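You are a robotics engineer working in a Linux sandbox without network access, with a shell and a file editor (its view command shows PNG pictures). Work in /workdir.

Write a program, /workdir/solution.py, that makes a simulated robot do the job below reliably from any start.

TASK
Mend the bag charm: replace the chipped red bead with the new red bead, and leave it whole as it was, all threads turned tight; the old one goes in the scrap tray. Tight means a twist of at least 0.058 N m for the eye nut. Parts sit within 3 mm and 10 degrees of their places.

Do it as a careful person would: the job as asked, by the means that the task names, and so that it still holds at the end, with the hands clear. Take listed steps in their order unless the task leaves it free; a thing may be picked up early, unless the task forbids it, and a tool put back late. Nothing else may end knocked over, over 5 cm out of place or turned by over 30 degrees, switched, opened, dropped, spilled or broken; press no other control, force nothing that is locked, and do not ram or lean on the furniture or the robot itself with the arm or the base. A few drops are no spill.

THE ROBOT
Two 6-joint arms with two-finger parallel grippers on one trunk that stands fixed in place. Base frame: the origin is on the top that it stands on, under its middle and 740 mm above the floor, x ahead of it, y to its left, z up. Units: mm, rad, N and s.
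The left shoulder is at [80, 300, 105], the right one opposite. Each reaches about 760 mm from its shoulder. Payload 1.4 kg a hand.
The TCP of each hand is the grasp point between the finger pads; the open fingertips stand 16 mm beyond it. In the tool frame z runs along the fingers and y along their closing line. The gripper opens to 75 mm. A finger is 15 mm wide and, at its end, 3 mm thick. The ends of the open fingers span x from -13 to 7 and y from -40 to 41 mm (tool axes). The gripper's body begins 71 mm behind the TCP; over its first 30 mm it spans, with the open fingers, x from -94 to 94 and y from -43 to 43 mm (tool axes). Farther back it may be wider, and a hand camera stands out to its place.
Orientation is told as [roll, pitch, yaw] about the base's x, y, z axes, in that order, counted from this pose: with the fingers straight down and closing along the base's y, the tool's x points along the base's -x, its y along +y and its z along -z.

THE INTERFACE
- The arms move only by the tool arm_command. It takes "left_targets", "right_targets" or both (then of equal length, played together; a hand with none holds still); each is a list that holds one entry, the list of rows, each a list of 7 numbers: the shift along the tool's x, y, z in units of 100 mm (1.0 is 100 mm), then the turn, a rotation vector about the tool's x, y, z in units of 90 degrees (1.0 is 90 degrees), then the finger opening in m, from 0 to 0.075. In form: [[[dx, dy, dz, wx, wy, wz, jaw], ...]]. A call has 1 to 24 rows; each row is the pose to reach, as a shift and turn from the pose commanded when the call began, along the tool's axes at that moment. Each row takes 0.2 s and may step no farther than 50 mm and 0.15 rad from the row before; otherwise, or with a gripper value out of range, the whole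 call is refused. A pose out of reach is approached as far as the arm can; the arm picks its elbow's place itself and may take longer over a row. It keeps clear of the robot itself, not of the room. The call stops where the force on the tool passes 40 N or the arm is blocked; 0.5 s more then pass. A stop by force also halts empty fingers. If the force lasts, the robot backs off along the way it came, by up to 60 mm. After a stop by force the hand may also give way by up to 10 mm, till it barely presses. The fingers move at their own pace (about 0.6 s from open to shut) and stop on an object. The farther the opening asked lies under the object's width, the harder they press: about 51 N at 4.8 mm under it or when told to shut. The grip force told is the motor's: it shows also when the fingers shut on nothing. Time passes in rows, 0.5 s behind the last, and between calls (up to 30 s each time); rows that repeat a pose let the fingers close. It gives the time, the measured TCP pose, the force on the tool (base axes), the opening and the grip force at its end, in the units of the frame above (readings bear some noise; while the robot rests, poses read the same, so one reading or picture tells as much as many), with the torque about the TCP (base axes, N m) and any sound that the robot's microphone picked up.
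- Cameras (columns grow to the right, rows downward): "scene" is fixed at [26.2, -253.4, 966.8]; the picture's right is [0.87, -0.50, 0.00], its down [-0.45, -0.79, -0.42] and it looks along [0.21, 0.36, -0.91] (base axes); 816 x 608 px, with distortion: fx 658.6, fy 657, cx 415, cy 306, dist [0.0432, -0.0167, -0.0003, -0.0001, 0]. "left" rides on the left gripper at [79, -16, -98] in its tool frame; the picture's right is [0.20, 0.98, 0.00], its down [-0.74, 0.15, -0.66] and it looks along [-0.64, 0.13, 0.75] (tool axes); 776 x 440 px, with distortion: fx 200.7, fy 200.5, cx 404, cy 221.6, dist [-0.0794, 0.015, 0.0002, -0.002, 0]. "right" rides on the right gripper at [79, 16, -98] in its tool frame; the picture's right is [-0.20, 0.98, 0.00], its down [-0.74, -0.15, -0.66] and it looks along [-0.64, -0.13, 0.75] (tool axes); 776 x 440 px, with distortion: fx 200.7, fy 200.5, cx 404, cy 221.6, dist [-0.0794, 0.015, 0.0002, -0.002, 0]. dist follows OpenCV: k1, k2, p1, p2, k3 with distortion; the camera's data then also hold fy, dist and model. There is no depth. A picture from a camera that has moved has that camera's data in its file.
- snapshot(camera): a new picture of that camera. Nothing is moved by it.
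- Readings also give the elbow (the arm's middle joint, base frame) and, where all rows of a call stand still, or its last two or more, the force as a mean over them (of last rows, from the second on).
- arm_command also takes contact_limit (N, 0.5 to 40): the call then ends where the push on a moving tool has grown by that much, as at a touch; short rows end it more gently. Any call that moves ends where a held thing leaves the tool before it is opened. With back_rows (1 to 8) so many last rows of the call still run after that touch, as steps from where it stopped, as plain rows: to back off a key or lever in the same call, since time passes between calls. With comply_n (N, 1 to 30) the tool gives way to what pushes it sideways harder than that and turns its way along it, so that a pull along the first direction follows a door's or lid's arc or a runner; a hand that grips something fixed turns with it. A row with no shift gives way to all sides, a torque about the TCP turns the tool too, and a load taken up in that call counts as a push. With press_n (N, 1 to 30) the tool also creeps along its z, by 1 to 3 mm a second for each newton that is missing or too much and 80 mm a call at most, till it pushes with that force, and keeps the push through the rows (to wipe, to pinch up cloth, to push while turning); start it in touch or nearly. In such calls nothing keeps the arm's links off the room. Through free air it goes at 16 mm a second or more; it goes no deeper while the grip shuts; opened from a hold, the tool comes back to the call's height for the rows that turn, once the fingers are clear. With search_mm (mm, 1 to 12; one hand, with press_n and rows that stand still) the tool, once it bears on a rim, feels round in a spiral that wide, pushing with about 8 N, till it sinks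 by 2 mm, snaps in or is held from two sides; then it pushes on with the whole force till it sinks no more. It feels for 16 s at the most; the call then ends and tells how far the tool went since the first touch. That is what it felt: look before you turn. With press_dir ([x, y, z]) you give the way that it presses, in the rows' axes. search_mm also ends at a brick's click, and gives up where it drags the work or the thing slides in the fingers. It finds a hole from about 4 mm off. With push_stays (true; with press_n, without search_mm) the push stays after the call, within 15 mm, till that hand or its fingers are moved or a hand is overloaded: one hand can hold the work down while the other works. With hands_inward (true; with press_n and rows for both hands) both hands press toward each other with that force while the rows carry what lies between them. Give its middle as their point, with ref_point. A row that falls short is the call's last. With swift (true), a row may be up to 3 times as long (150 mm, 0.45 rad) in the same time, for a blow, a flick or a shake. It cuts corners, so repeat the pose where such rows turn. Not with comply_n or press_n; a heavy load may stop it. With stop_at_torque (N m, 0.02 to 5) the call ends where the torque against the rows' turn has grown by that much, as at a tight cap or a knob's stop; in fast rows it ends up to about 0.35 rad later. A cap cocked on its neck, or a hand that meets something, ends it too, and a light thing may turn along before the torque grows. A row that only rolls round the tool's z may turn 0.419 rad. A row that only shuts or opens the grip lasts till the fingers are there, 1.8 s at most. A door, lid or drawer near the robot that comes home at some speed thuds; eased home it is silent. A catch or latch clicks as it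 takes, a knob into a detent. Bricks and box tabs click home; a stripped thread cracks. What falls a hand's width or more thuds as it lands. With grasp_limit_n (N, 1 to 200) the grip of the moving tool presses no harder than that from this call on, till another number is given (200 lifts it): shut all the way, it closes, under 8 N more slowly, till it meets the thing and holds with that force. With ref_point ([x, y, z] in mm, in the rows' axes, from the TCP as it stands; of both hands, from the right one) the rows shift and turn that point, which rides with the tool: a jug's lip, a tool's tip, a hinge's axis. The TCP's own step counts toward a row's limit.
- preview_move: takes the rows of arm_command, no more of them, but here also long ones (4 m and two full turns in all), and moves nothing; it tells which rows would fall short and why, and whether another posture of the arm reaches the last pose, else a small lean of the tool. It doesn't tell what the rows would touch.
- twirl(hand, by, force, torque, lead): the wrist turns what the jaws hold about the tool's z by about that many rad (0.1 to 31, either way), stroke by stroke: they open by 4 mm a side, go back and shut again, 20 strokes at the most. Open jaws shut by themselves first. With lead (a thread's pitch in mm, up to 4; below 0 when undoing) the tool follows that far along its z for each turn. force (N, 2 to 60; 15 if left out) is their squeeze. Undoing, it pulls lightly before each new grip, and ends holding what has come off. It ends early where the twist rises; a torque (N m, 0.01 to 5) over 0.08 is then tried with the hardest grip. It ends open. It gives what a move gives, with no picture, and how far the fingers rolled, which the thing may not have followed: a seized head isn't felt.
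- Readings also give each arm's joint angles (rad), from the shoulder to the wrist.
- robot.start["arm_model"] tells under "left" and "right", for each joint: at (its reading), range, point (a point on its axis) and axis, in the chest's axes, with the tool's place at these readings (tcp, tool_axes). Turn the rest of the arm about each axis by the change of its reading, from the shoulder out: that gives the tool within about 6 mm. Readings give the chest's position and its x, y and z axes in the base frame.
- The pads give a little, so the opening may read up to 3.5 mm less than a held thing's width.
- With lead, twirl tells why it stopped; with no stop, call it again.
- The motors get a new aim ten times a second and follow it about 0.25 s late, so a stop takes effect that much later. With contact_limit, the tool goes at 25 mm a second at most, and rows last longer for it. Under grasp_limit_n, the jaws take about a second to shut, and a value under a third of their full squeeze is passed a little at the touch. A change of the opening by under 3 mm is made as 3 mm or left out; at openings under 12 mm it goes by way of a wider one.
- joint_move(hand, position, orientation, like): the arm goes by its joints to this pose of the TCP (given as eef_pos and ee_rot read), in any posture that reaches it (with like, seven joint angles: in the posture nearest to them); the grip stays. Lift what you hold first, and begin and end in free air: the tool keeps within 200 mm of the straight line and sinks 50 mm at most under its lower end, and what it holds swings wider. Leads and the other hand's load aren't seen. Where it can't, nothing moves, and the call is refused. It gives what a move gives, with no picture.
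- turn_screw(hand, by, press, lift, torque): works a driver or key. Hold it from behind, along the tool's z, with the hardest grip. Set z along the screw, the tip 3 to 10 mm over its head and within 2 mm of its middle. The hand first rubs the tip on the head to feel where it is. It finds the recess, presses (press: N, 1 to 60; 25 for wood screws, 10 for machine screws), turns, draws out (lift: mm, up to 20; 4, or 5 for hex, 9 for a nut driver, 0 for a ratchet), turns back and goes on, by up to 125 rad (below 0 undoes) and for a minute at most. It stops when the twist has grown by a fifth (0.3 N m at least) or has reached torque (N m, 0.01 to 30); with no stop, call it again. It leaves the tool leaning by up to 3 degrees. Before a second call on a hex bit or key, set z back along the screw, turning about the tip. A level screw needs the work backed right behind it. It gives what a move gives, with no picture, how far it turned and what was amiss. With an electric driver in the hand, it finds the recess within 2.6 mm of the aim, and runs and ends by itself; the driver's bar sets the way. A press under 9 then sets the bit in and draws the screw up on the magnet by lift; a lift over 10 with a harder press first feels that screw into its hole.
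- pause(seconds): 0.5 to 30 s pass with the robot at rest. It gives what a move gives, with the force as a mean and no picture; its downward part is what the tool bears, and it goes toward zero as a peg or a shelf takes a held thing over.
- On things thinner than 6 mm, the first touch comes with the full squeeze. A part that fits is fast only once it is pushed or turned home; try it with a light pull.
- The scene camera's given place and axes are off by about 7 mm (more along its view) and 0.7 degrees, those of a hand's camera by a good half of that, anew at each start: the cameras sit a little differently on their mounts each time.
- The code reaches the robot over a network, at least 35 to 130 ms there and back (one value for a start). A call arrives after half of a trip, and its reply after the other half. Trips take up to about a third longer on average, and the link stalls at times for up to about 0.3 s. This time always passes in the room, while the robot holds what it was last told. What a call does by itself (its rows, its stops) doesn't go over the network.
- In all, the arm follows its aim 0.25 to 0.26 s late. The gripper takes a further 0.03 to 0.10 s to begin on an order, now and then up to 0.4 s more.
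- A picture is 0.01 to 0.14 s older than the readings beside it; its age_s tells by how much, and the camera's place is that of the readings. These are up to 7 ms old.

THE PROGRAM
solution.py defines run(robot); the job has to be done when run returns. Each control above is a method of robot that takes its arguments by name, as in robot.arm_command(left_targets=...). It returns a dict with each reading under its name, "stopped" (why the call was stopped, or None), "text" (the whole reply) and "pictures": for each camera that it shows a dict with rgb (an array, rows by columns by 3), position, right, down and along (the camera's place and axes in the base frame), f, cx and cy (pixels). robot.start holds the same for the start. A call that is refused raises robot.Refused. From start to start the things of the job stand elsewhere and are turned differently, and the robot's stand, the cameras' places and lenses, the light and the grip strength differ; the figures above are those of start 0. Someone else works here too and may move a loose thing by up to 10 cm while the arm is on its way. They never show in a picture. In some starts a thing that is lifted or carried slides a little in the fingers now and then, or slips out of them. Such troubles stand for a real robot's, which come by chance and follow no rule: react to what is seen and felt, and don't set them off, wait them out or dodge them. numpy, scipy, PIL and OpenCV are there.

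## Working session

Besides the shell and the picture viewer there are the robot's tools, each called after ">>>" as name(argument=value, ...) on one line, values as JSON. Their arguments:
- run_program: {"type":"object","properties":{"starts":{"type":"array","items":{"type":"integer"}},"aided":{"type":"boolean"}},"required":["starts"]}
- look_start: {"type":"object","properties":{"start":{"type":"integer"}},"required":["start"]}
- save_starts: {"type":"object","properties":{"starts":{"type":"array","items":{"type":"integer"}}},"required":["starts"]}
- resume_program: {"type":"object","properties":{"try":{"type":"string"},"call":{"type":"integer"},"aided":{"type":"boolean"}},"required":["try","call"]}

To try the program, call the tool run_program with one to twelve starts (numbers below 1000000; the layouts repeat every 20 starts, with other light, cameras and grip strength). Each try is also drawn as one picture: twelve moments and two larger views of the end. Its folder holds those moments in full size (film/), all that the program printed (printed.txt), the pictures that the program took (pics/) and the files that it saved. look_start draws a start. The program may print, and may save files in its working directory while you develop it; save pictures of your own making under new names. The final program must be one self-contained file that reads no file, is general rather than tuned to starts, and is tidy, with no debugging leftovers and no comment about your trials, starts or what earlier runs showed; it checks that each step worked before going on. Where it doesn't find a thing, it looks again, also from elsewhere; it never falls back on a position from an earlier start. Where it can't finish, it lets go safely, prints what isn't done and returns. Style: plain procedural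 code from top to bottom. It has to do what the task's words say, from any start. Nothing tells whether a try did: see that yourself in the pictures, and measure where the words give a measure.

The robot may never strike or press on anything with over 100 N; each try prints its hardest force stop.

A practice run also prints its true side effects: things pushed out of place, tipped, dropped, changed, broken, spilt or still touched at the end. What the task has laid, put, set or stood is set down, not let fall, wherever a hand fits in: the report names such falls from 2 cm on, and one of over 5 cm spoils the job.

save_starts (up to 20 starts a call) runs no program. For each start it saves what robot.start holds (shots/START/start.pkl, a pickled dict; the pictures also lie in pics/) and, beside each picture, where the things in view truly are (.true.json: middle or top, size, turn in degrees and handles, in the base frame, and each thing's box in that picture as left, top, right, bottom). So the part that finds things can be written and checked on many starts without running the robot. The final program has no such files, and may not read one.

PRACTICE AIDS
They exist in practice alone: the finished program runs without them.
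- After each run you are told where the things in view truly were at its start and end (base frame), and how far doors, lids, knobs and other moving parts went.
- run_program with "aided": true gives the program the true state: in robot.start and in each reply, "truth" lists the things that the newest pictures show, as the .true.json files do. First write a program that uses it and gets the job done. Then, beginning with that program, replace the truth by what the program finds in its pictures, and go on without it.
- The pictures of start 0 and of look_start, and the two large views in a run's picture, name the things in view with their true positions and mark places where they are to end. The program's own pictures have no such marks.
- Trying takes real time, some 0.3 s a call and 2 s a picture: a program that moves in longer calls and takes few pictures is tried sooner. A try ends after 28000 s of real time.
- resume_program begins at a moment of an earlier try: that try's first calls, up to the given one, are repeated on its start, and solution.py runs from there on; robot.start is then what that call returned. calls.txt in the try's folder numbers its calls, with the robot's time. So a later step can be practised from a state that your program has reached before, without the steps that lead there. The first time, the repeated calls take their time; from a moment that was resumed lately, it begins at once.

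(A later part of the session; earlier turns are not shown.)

>>> run_program(starts=[100,101,102,103,104,105,106,107,108,109,110,111])

```text
start 100: the program ran to its end; ended at 620 s after 466 calls; force stops 0; side effects: none; picture: runs/043_start100/film.png
truly, at the start (base frame, mm): wooden bead middle [205.0, 100.0, 50.0], turned -90.0 degrees; turquoise bead middle [205.0, 100.0, 69.0], turned -90.0 degrees; brass spacer bead middle [205.0, 100.0, 83.0], turned -90.0 degrees; red bead middle [263.0, -41.0, 16.0], turned -116.0 degrees; brass spacer bead middle [205.0, 100.0, 115.0], turned -90.0 degrees; cream bead middle [205.0, 100.0, 128.0], turned -90.0 degrees; eye nut middle [205.0, 100.0, 152.0], turned -90.0 degrees; chipped red bead middle [205.0, 100.0, 99.0], turned -90.0 degrees; charm scrap top [230.0, -160.0, 4.0], turned -90.0 degrees; bead sorting tray middle [235.0, 295.0, 5.0], turned -90.0 degrees; scrap tray middle [230.0, -160.0, 9.0], turned -90.0 degrees; leaflet middle [577.0, 100.0, 203.0], turned -90.0 degrees; charm bar middle [205.0, 100.0, 80.0], turned -90.0 degrees; new bead tray middle [263.0, -41.0, 5.0], turned -116.0 degrees
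truly, at the end (base frame, mm): wooden bead middle [205.0, 100.0, 50.0], turned -88.0 degrees; turquoise bead middle [205.0, 100.0, 69.0], turned -88.0 degrees; brass spacer bead middle [205.0, 100.0, 83.0], turned -88.0 degrees; red bead middle [205.0, 100.0, 99.0], turned -145.0 degrees; brass spacer bead middle [205.0, 100.0, 115.0], turned -89.0 degrees; cream bead middle [205.0, 100.0, 128.0], turned -92.0 degrees; eye nut middle [205.0, 100.0, 152.0], turned -89.0 degrees; chipped red bead middle [235.0, -154.0, 16.0], turned -72.0 degrees; charm scrap top [230.0, -160.0, 4.0], turned -90.0 degrees; bead sorting tray middle [236.0, 296.0, 5.0], turned -90.0 degrees; scrap tray middle [230.0, -160.0, 9.0], turned -90.0 degrees; charm bar middle [205.0, 100.0, 80.0], turned -92.0 degrees; new bead tray middle [263.0, -41.0, 5.0], turned -116.0 degrees; leaflet middle [577.0, 100.0, 203.0], turned -90.0 degrees
The eye nut is down on its seat and took a twist of 0.13 N m.
The charm is mended, and the chipped bead lies in the scrap tray.

start 101: the program ran to its end; ended at 650 s after 498 calls; force stops 0; side effects: none; picture: runs/043_start101/film.png
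truly, at the start (base frame, mm): wooden bead middle [255.0, 50.0, 50.0], turned -90.0 degrees; turquoise bead middle [255.0, 50.0, 69.0], turned -90.0 degrees; brass spacer bead middle [255.0, 50.0, 83.0], turned -90.0 degrees; red bead middle [304.0, -63.0, 16.0], turned -71.0 degrees; brass spacer bead middle [255.0, 50.0, 115.0], turned -90.0 degrees; cream bead middle [255.0, 50.0, 128.0], turned -90.0 degrees; eye nut middle [255.0, 50.0, 152.0], turned -90.0 degrees; chipped red bead middle [255.0, 50.0, 99.0], turned -90.0 degrees; charm scrap top [280.0, -210.0, 4.0], turned -90.0 degrees; bead sorting tray middle [285.0, 245.0, 5.0], turned -90.0 degrees; scrap tray middle [280.0, -210.0, 9.0], turned -90.0 degrees; new bead tray middle [304.0, -63.0, 5.0], turned -71.0 degrees; charm bar middle [255.0, 50.0, 80.0], turned -90.0 degrees; leaflet middle [618.0, 51.0, 203.0], turned -90.0 degrees
truly, at the end (base frame, mm): wooden bead middle [254.0, 50.0, 50.0], turned -91.0 degrees; turquoise bead middle [254.0, 50.0, 69.0], turned -91.0 degrees; brass spacer bead middle [254.0, 50.0, 83.0], turned -90.0 degrees; red bead middle [254.0, 50.0, 99.0], turned -108.0 degrees; brass spacer bead middle [254.0, 50.0, 115.0], turned -86.0 degrees; cream bead middle [254.0, 50.0, 128.0], turned -84.0 degrees; eye nut middle [255.0, 50.0, 152.0], turned -89.0 degrees; chipped red bead middle [288.0, -202.0, 16.0], turned -79.0 degrees; charm scrap top [280.0, -210.0, 4.0], turned -90.0 degrees; bead sorting tray middle [285.0, 245.0, 5.0], turned -90.0 degrees; scrap tray middle [280.0, -210.0, 9.0], turned -90.0 degrees; charm bar middle [255.0, 50.0, 80.0], turned -92.0 degrees; new bead tray middle [304.0, -63.0, 5.0], turned -71.0 degrees; leaflet middle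 [618.0, 51.0, 203.0], turned -90.0 degrees
The eye nut is down on its seat and took a twist of 0.15 N m.
The charm is mended, and the chipped bead lies in the scrap tray.

start 102: the program ran to its end; ended at 614 s after 456 calls; force stops 0; side effects: none; picture: runs/043_start102/film.png
truly, at the start (base frame, mm): wooden bead middle [255.0, 50.0, 50.0], turned -90.0 degrees; turquoise bead middle [255.0, 50.0, 69.0], turned -90.0 degrees; brass spacer bead middle [255.0, 50.0, 83.0], turned -90.0 degrees; red bead middle [276.0, -85.0, 16.0], turned -112.0 degrees; brass spacer bead middle [255.0, 50.0, 115.0], turned -90.0 degrees; cream bead middle [255.0, 50.0, 128.0], turned -90.0 degrees; eye nut middle [255.0, 50.0, 152.0], turned -90.0 degrees; chipped red bead middle [255.0, 50.0, 99.0], turned -90.0 degrees; charm scrap top [280.0, -210.0, 4.0], turned -90.0 degrees; bead sorting tray middle [285.0, 245.0, 5.0], turned -90.0 degrees; scrap tray middle [280.0, -210.0, 9.0], turned -90.0 degrees; new bead tray middle [276.0, -85.0, 5.0], turned -112.0 degrees; charm bar middle [255.0, 50.0, 80.0], turned -90.0 degrees; leaflet middle [627.0, 50.0, 203.0], turned -90.0 degrees
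truly, at the end (base frame, mm): wooden bead middle [255.0, 49.0, 50.0], turned -92.0 degrees; turquoise bead middle [255.0, 49.0, 69.0], turned -92.0 degrees; brass spacer bead middle [255.0, 50.0, 83.0], turned -92.0 degrees; red bead middle [255.0, 50.0, 99.0], turned -151.0 degrees; brass spacer bead middle [255.0, 50.0, 115.0], turned -88.0 degrees; cream bead middle [255.0, 50.0, 128.0], turned -100.0 degrees; eye nut middle [255.0, 50.0, 152.0], turned -88.0 degrees; chipped red bead middle [286.0, -205.0, 16.0], turned -77.0 degrees; charm scrap top [280.0, -210.0, 4.0], turned -90.0 degrees; bead sorting tray middle [285.0, 245.0, 5.0], turned -90.0 degrees; scrap tray middle [280.0, -210.0, 9.0], turned -90.0 degrees; charm bar middle [255.0, 50.0, 80.0], turned -93.0 degrees; new bead tray middle [276.0, -85.0, 5.0], turned -112.0 degrees; leaflet middle [627.0, 50.0, 203.0], turned -90.0 degrees
The eye nut is down on its seat and took a twist of 0.13 N m.
The charm is mended, and the chipped bead lies in the scrap tray.

start 103: the program ran to its end; ended at 625 s after 458 calls; force stops 0; side effects: none; picture: runs/043_start103/film.png
truly, at the start (base frame, mm): wooden bead middle [255.0, 100.0, 50.0], turned -90.0 degrees; turquoise bead middle [255.0, 100.0, 69.0], turned -90.0 degrees; red bead middle [273.0, -17.0, 16.0], turned -89.0 degrees; brass spacer bead middle [255.0, 100.0, 115.0], turned -90.0 degrees; cream bead middle [255.0, 100.0, 128.0], turned -90.0 degrees; eye nut middle [255.0, 100.0, 152.0], turned -90.0 degrees; chipped red bead middle [255.0, 100.0, 99.0], turned -90.0 degrees; charm scrap top [280.0, -160.0, 4.0], turned -90.0 degrees; bead sorting tray middle [285.0, 295.0, 5.0], turned -90.0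 degrees; scrap tray middle [280.0, -160.0, 9.0], turned -90.0 degrees; charm bar middle [255.0, 100.0, 80.0], turned -90.0 degrees; leaflet middle [627.0, 100.0, 203.0], turned -90.0 degrees; new bead tray middle [273.0, -17.0, 5.0], turned -89.0 degrees
truly, at the end (base frame, mm): wooden bead middle [255.0, 99.0, 50.0], turned -89.0 degrees; turquoise bead middle [255.0, 99.0, 69.0], turned -89.0 degrees; brass spacer bead middle [255.0, 99.0, 83.0], turned -89.0 degrees; red bead middle [255.0, 100.0, 99.0], turned -125.0 degrees; brass spacer bead middle [255.0, 100.0, 115.0], turned -82.0 degrees; cream bead middle [255.0, 100.0, 128.0], turned -84.0 degrees; eye nut middle [255.0, 100.0, 152.0], turned -88.0 degrees; chipped red bead middle [287.0, -152.0, 16.0], turned -74.0 degrees; charm scrap top [280.0, -160.0, 4.0], turned -90.0 degrees; bead sorting tray middle [285.0, 295.0, 5.0], turned -90.0 degrees; scrap tray middle [280.0, -160.0, 9.0], turned -90.0 degrees; charm bar middle [255.0, 100.0, 80.0], turned -91.0 degrees; new bead tray middle [273.0, -17.0, 5.0], turned -89.0 degrees; leaflet middle [627.0, 100.0, 203.0], turned -90.0 degrees
The eye nut is down on its seat and took a twist of 0.13 N m.
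The charm is mended, and the chipped bead lies in the scrap tray.

start 104: the program ran to its end; ended at 621 s after 468 calls; force stops 0; side effects: none; picture: runs/043_start104/film.png
truly, at the start (base frame, mm): wooden bead middle [255.0, 50.0, 50.0], turned -90.0 degrees; turquoise bead middle [255.0, 50.0, 69.0], turned -90.0 degrees; brass spacer bead middle [255.0, 50.0, 83.0], turned -90.0 degrees; red bead middle [292.0, -76.0, 16.0], turned -83.0 degrees; brass spacer bead middle [255.0, 50.0, 115.0], turned -90.0 degrees; cream bead middle [255.0, 50.0, 128.0], turned -90.0 degrees; eye nut middle [255.0, 50.0, 152.0], turned -90.0 degrees; chipped red bead middle [255.0, 50.0, 99.0], turned -90.0 degrees; charm scrap top [280.0, -210.0, 4.0], turned -90.0 degrees; bead sorting tray middle [285.0, 245.0, 5.0], turned -90.0 degrees; scrap tray middle [280.0, -210.0, 9.0], turned -90.0 degrees; new bead tray middle [292.0, -76.0, 5.0], turned -83.0 degrees; leaflet middle [616.0, 120.0, 203.0], turned -90.0 degrees; charm bar middle [255.0, 50.0, 80.0], turned -90.0 degrees
truly, at the end (base frame, mm): wooden bead middle [255.0, 50.0, 50.0], turned -90.0 degrees; turquoise bead middle [255.0, 50.0, 69.0], turned -90.0 degrees; brass spacer bead middle [255.0, 50.0, 83.0], turned -89.0 degrees; red bead middle [255.0, 50.0, 99.0], turned -77.0 degrees; brass spacer bead middle [255.0, 50.0, 115.0], turned -86.0 degrees; cream bead middle [255.0, 50.0, 128.0], turned -84.0 degrees; eye nut middle [255.0, 50.0, 152.0], turned -88.0 degrees; chipped red bead middle [284.0, -203.0, 16.0], turned -73.0 degrees; charm scrap top [280.0, -210.0, 4.0], turned -90.0 degrees; bead sorting tray middle [285.0, 245.0, 5.0], turned -90.0 degrees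; scrap tray middle [280.0, -210.0, 9.0], turned -90.0 degrees; charm bar middle [255.0, 50.0, 80.0], turned -91.0 degrees; new bead tray middle [292.0, -76.0, 5.0], turned -83.0 degrees; leaflet middle [616.0, 120.0, 203.0], turned -90.0 degrees
Setback: the new bead is no longer where it was seen.
The eye nut is down on its seat and took a twist of 0.14 N m.
The charm is mended, and the chipped bead lies in the scrap tray.

start 105: the program ran to its end; ended at 630 s after 457 calls; force stops 0; side effects: none; picture: runs/043_start105/film.png
truly, at the start (base frame, mm): wooden bead middle [255.0, 150.0, 50.0], turned -90.0 degrees; turquoise bead middle [255.0, 150.0, 69.0], turned -90.0 degrees; brass spacer bead middle [255.0, 150.0, 83.0], turned -90.0 degrees; red bead middle [301.0, 12.0, 16.0], turned -66.0 degrees; brass spacer bead middle [255.0, 150.0, 115.0], turned -90.0 degrees; cream bead middle [255.0, 150.0, 128.0], turned -90.0 degrees; eye nut middle [255.0, 150.0, 152.0], turned -90.0 degrees; chipped red bead middle [255.0, 150.0, 99.0], turned -90.0 degrees; charm scrap top [280.0, -110.0, 4.0], turned -90.0 degrees; bead sorting tray middle [285.0, 345.0, 5.0], turned -90.0 degrees; charm bar middle [255.0, 150.0, 80.0], turned -90.0 degrees; scrap tray middle [280.0, -110.0, 9.0], turned -90.0 degrees; leaflet middle [615.0, 172.0, 203.0], turned -90.0 degrees; new bead tray middle [301.0, 12.0, 5.0], turned -66.0 degrees
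truly, at the end (base frame, mm): wooden bead middle [255.0, 150.0, 50.0], turned -86.0 degrees; turquoise bead middle [255.0, 150.0, 69.0], turned -86.0 degrees; brass spacer bead middle [255.0, 150.0, 83.0], turned -86.0 degrees; red bead middle [255.0, 150.0, 99.0], turned -99.0 degrees; brass spacer bead middle [255.0, 150.0, 115.0], turned -86.0 degrees; cream bead middle [255.0, 150.0, 128.0], turned -89.0 degrees; eye nut middle [255.0, 150.0, 152.0], turned -87.0 degrees; chipped red bead middle [284.0, -101.0, 16.0], turned -58.0 degrees; charm scrap top [280.0, -110.0, 4.0], turned -90.0 degrees; bead sorting tray middle [285.0, 345.0, 5.0], turned -90.0 degrees; charm bar middle [255.0, 150.0, 80.0], turned -92.0 degrees; scrap tray middle [280.0, -110.0, 9.0], turned -90.0 degrees; leaflet middle [615.0, 172.0, 203.0], turned -90.0 degrees; new bead tray middle [301.0, 12.0, 5.0], turned -65.0 degrees
The eye nut is down on its seat and took a twist of 0.16 N m.
The charm is mended, and the chipped bead lies in the scrap tray.

start 106: the program ran to its end; ended at 605 s after 453 calls; force stops 0; side effects: none; picture: runs/043_start106/film.png
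truly, at the start (base frame, mm): wooden bead middle [205.0, 50.0, 50.0], turned -90.0 degrees; turquoise bead middle [205.0, 50.0, 69.0], turned -90.0 degrees; brass spacer bead middle [205.0, 50.0, 83.0], turned -90.0 degrees; red bead middle [177.0, -81.0, 16.0], turned -123.0 degrees; brass spacer bead middle [205.0, 50.0, 115.0], turned -90.0 degrees; cream bead middle [205.0, 50.0, 128.0], turned -90.0 degrees; eye nut middle [205.0, 50.0, 152.0], turned -90.0 degrees; chipped red bead middle [205.0, 50.0, 99.0], turned -90.0 degrees; charm scrap top [230.0, -210.0, 4.0], turned -90.0 degrees; bead sorting tray middle [235.0, 245.0, 5.0], turned -90.0 degrees; scrap tray middle [230.0, -210.0, 9.0], turned -90.0 degrees; leaflet middle [577.0, 50.0, 203.0], turned -90.0 degrees; charm bar middle [205.0, 50.0, 80.0], turned -90.0 degrees; new bead tray middle [177.0, -81.0, 5.0], turned -123.0 degrees
truly, at the end (base frame, mm): wooden bead middle [205.0, 50.0, 50.0], turned -90.0 degrees; turquoise bead middle [205.0, 50.0, 69.0], turned -90.0 degrees; brass spacer bead middle [205.0, 50.0, 83.0], turned -90.0 degrees; red bead middle [204.0, 50.0, 99.0], turned -140.0 degrees; brass spacer bead middle [204.0, 50.0, 115.0], turned -92.0 degrees; cream bead middle [205.0, 50.0, 128.0], turned -99.0 degrees; eye nut middle [205.0, 50.0, 152.0], turned -89.0 degrees; chipped red bead middle [237.0, -203.0, 16.0], turned -86.0 degrees; charm scrap top [230.0, -210.0, 4.0], turned -90.0 degrees; bead sorting tray middle [237.0, 247.0, 5.0], turned -90.0 degrees; scrap tray middle [230.0, -210.0, 9.0], turned -90.0 degrees; new bead tray middle [177.0, -81.0, 5.0], turned -123.0 degrees; charm bar middle [205.0, 50.0, 80.0], turned -92.0 degrees; leaflet middle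 [577.0, 50.0, 203.0], turned -90.0 degrees
The eye nut is down on its seat and took a twist of 0.15 N m.
The charm is mended, and the chipped bead lies in the scrap tray.

start 107: the program ran to its end; ended at 662 s after 472 calls; force stops 0; side effects: none; picture: runs/043_start107/film.png
truly, at the start (base frame, mm): wooden bead middle [255.0, 100.0, 50.0], turned -90.0 degrees; turquoise bead middle [255.0, 100.0, 69.0], turned -90.0 degrees; brass spacer bead middle [255.0, 100.0, 83.0], turned -90.0 degrees; red bead middle [330.0, -32.0, 16.0], turned -88.0 degrees; brass spacer bead middle [255.0, 100.0, 115.0], turned -90.0 degrees; cream bead middle [255.0, 100.0, 128.0], turned -90.0 degrees; eye nut middle [255.0, 100.0, 152.0], turned -90.0 degrees; chipped red bead middle [255.0, 100.0, 99.0], turned -90.0 degrees; charm scrap top [151.0, 65.0, 4.0], turned 173.0 degrees; bead sorting tray middle [285.0, 295.0, 5.0], turned -90.0 degrees; charm bar middle [255.0, 100.0, 80.0], turned -90.0 degrees; new bead tray middle [330.0, -32.0, 5.0], turned -88.0 degrees; leaflet middle [627.0, 100.0, 203.0], turned -90.0 degrees; scrap tray middle [151.0, 65.0, 9.0], turned 173.0 degrees
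truly, at the end (base frame, mm): wooden bead middle [256.0, 100.0, 50.0], turned -101.0 degrees; turquoise bead middle [256.0, 100.0, 69.0], turned -101.0 degrees; brass spacer bead middle [256.0, 100.0, 83.0], turned -101.0 degrees; red bead middle [256.0, 100.0, 99.0], turned -126.0 degrees; brass spacer bead middle [256.0, 100.0, 115.0], turned -99.0 degrees; cream bead middle [256.0, 100.0, 128.0], turned -100.0 degrees; eye nut middle [255.0, 100.0, 152.0], turned -88.0 degrees; chipped red bead middle [159.0, 69.0, 16.0], turned -108.0 degrees; charm scrap top [151.0, 65.0, 4.0], turned 173.0 degrees; bead sorting tray middle [285.0, 295.0, 5.0], turned -90.0 degrees; charm bar middle [255.0, 100.0, 80.0], turned -91.0 degrees; scrap tray middle [151.0, 65.0, 9.0], turned 173.0 degrees; new bead tray middle [330.0, -32.0, 5.0], turned -88.0 degrees; leaflet middle [627.0, 100.0, 203.0], turned -90.0 degrees
The eye nut is down on its seat and took a twist of 0.14 N m.
The charm is mended, and the chipped bead lies in the scrap tray.

start 108: the program ran to its end; ended at 608 s after 441 calls; force stops 0; side effects: none; picture: runs/043_start108/film.png
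truly, at the start (base frame, mm): wooden bead middle [255.0, 100.0, 50.0], turned -90.0 degrees; turquoise bead middle [255.0, 100.0, 69.0], turned -90.0 degrees; brass spacer bead middle [255.0, 100.0, 83.0], turned -90.0 degrees; red bead middle [211.0, -25.0, 16.0], turned -107.0 degrees; brass spacer bead middle [255.0, 100.0, 115.0], turned -90.0 degrees; cream bead middle [255.0, 100.0, 128.0], turned -90.0 degrees; eye nut middle [255.0, 100.0, 152.0], turned -90.0 degrees; chipped red bead middle [255.0, 100.0, 99.0], turned -90.0 degrees; charm scrap top [280.0, -160.0, 4.0], turned -90.0 degrees; bead sorting tray middle [285.0, 295.0, 5.0], turned -90.0 degrees; scrap tray middle [280.0, -160.0, 9.0], turned -90.0 degrees; charm bar middle [255.0, 100.0, 80.0], turned -90.0 degrees; leaflet middle [621.0, 76.0, 203.0], turned -89.0 degrees; new bead tray middle [211.0, -25.0, 5.0], turned -107.0 degrees
truly, at the end (base frame, mm): wooden bead middle [256.0, 100.0, 50.0], turned -89.0 degrees; turquoise bead middle [256.0, 100.0, 69.0], turned -89.0 degrees; brass spacer bead middle [256.0, 100.0, 83.0], turned -89.0 degrees; red bead middle [255.0, 100.0, 99.0], turned -128.0 degrees; brass spacer bead middle [255.0, 100.0, 115.0], turned -82.0 degrees; cream bead middle [255.0, 100.0, 128.0], turned -82.0 degrees; eye nut middle [255.0, 100.0, 152.0], turned -88.0 degrees; chipped red bead middle [284.0, -153.0, 16.0], turned -74.0 degrees; charm scrap top [280.0, -160.0, 4.0], turned -90.0 degrees; bead sorting tray middle [285.0, 295.0, 5.0], turned -90.0 degrees; scrap tray middle [280.0, -160.0, 9.0], turned -90.0 degrees; charm bar middle [255.0, 100.0, 80.0], turned -90.0 degrees; new bead tray middle [211.0, -25.0, 5.0], turned -107.0 degrees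; leaflet middle [621.0, 76.0, 203.0], turned -89.0 degrees
The eye nut is down on its seat and took a twist of 0.15 N m.
The charm is mended, and the chipped bead lies in the scrap tray.

start 109: the program ran to its end; ended at 673 s after 487 calls; force stops 0; side effects: none; picture: runs/043_start109/film.png
truly, at the start (base frame, mm): wooden bead middle [255.0, 0.0, 50.0], turned -90.0 degrees; turquoise bead middle [255.0, 0.0, 69.0], turned -90.0 degrees; brass spacer bead middle [255.0, 0.0, 83.0], turned -90.0 degrees; red bead middle [335.0, -138.0, 16.0], turned -97.0 degrees; brass spacer bead middle [255.0, 0.0, 115.0], turned -90.0 degrees; cream bead middle [255.0, 0.0, 128.0], turned -90.0 degrees; eye nut middle [255.0, 0.0, 152.0], turned -90.0 degrees; chipped red bead middle [255.0, 0.0, 99.0], turned -90.0 degrees; charm scrap top [280.0, -260.0, 4.0], turned -90.0 degrees; scrap tray middle [280.0, -260.0, 9.0], turned -90.0 degrees; bead sorting tray middle [285.0, 195.0, 5.0], turned -90.0 degrees; new bead tray middle [335.0, -138.0, 5.0], turned -97.0 degrees; charm bar middle [255.0, 0.0, 80.0], turned -90.0 degrees; leaflet middle [627.0, 0.0, 203.0], turned -90.0 degrees
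truly, at the end (base frame, mm): wooden bead middle [255.0, 0.0, 50.0], turned -94.0 degrees; turquoise bead middle [255.0, 0.0, 69.0], turned -94.0 degrees; brass spacer bead middle [255.0, 0.0, 83.0], turned -95.0 degrees; red bead middle [255.0, 0.0, 99.0], turned -114.0 degrees; brass spacer bead middle [255.0, 0.0, 115.0], turned -94.0 degrees; cream bead middle [255.0, 0.0, 128.0], turned -96.0 degrees; eye nut middle [255.0, 0.0, 152.0], turned -89.0 degrees; chipped red bead middle [285.0, -257.0, 16.0], turned -89.0 degrees; charm scrap top [280.0, -260.0, 4.0], turned -90.0 degrees; scrap tray middle [280.0, -260.0, 9.0], turned -90.0 degrees; bead sorting tray middle [285.0, 195.0, 5.0], turned -90.0 degrees; new bead tray middle [335.0, -140.0, 5.0], turned -97.0 degrees; charm bar middle [255.0, 0.0, 80.0], turned -92.0 degrees
The eye nut is down on its seat and took a twist of 0.13 N m.
The charm is mended, and the chipped bead lies in the scrap tray.

start 110: the program ran to its end; ended at 633 s after 453 calls; force stops 0; side effects: none; picture: runs/043_start110/film.png
truly, at the start (base frame, mm): wooden bead middle [255.0, 150.0, 50.0], turned -90.0 degrees; turquoise bead middle [255.0, 150.0, 69.0], turned -90.0 degrees; brass spacer bead middle [255.0, 150.0, 83.0], turned -90.0 degrees; red bead middle [208.0, 19.0, 16.0], turned -115.0 degrees; brass spacer bead middle [255.0, 150.0, 115.0], turned -90.0 degrees; cream bead middle [255.0, 150.0, 128.0], turned -90.0 degrees; eye nut middle [255.0, 150.0, 152.0], turned -90.0 degrees; chipped red bead middle [255.0, 150.0, 99.0], turned -90.0 degrees; charm scrap top [280.0, -110.0, 4.0], turned -90.0 degrees; bead sorting tray middle [285.0, 345.0, 5.0], turned -90.0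 degrees; charm bar middle [255.0, 150.0, 80.0], turned -90.0 degrees; scrap tray middle [280.0, -110.0, 9.0], turned -90.0 degrees; leaflet middle [627.0, 150.0, 203.0], turned -90.0 degrees; new bead tray middle [208.0, 19.0, 5.0], turned -115.0 degrees
truly, at the end (base frame, mm): wooden bead middle [255.0, 150.0, 50.0], turned -91.0 degrees; turquoise bead middle [255.0, 150.0, 69.0], turned -91.0 degrees; brass spacer bead middle [255.0, 150.0, 83.0], turned -91.0 degrees; red bead middle [255.0, 150.0, 99.0], turned -123.0 degrees; brass spacer bead middle [255.0, 150.0, 115.0], turned -91.0 degrees; cream bead middle [255.0, 150.0, 128.0], turned -92.0 degrees; eye nut middle [255.0, 150.0, 152.0], turned -88.0 degrees; chipped red bead middle [283.0, -101.0, 16.0], turned -67.0 degrees; charm scrap top [280.0, -110.0, 4.0], turned -90.0 degrees; bead sorting tray middle [287.0, 348.0, 5.0], turned -90.0 degrees; charm bar middle [255.0, 150.0, 80.0], turned -92.0 degrees; scrap tray middle [280.0, -110.0, 9.0], turned -90.0 degrees; new bead tray middle [208.0, 19.0, 5.0], turned -115.0 degrees; leaflet middle [627.0, 150.0, 203.0], turned -90.0 degrees
The eye nut is down on its seat and took a twist of 0.14 N m.
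The charm is mended, and the chipped bead lies in the scrap tray.

start 111: the program ran to its end; ended at 667 s after 498 calls; force stops 0; side effects: none; picture: runs/043_start111/film.png
truly, at the start (base frame, mm): wooden bead middle [255.0, 50.0, 50.0], turned -90.0 degrees; turquoise bead middle [255.0, 50.0, 69.0], turned -90.0 degrees; brass spacer bead middle [255.0, 50.0, 83.0], turned -90.0 degrees; red bead middle [215.0, -86.0, 16.0], turned -86.0 degrees; brass spacer bead middle [255.0, 50.0, 115.0], turned -90.0 degrees; cream bead middle [255.0, 50.0, 128.0], turned -90.0 degrees; eye nut middle [255.0, 50.0, 152.0], turned -90.0 degrees; chipped red bead middle [255.0, 50.0, 99.0], turned -90.0 degrees; charm scrap top [280.0, -210.0, 4.0], turned -90.0 degrees; bead sorting tray middle [285.0, 245.0, 5.0], turned -90.0 degrees; scrap tray middle [280.0, -210.0, 9.0], turned -90.0 degrees; charm bar middle [255.0, 50.0, 80.0], turned -90.0 degrees; new bead tray middle [215.0, -86.0, 5.0], turned -86.0 degrees; leaflet middle [623.0, 69.0, 203.0], turned -90.0 degrees
truly, at the end (base frame, mm): wooden bead middle [255.0, 50.0, 50.0], turned -83.0 degrees; turquoise bead middle [255.0, 50.0, 69.0], turned -83.0 degrees; brass spacer bead middle [255.0, 49.0, 83.0], turned -83.0 degrees; red bead middle [255.0, 50.0, 99.0], turned -106.0 degrees; brass spacer bead middle [255.0, 50.0, 115.0], turned -84.0 degrees; cream bead middle [255.0, 50.0, 128.0], turned -86.0 degrees; eye nut middle [255.0, 50.0, 152.0], turned -87.0 degrees; chipped red bead middle [288.0, -204.0, 16.0], turned -75.0 degrees; charm scrap top [280.0, -210.0, 4.0], turned -90.0 degrees; bead sorting tray middle [289.0, 247.0, 5.0], turned -90.0 degrees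; scrap tray middle [280.0, -210.0, 9.0], turned -90.0 degrees; new bead tray middle [215.0, -86.0, 5.0], turned -86.0 degrees; charm bar middle [255.0, 50.0, 80.0], turned -91.0 degrees; leaflet middle [623.0, 69.0, 203.0], turned -90.0 degrees
The eye nut is down on its seat and took a twist of 0.13 N m.
The charm is mended, and the chipped bead lies in the scrap tray.
```

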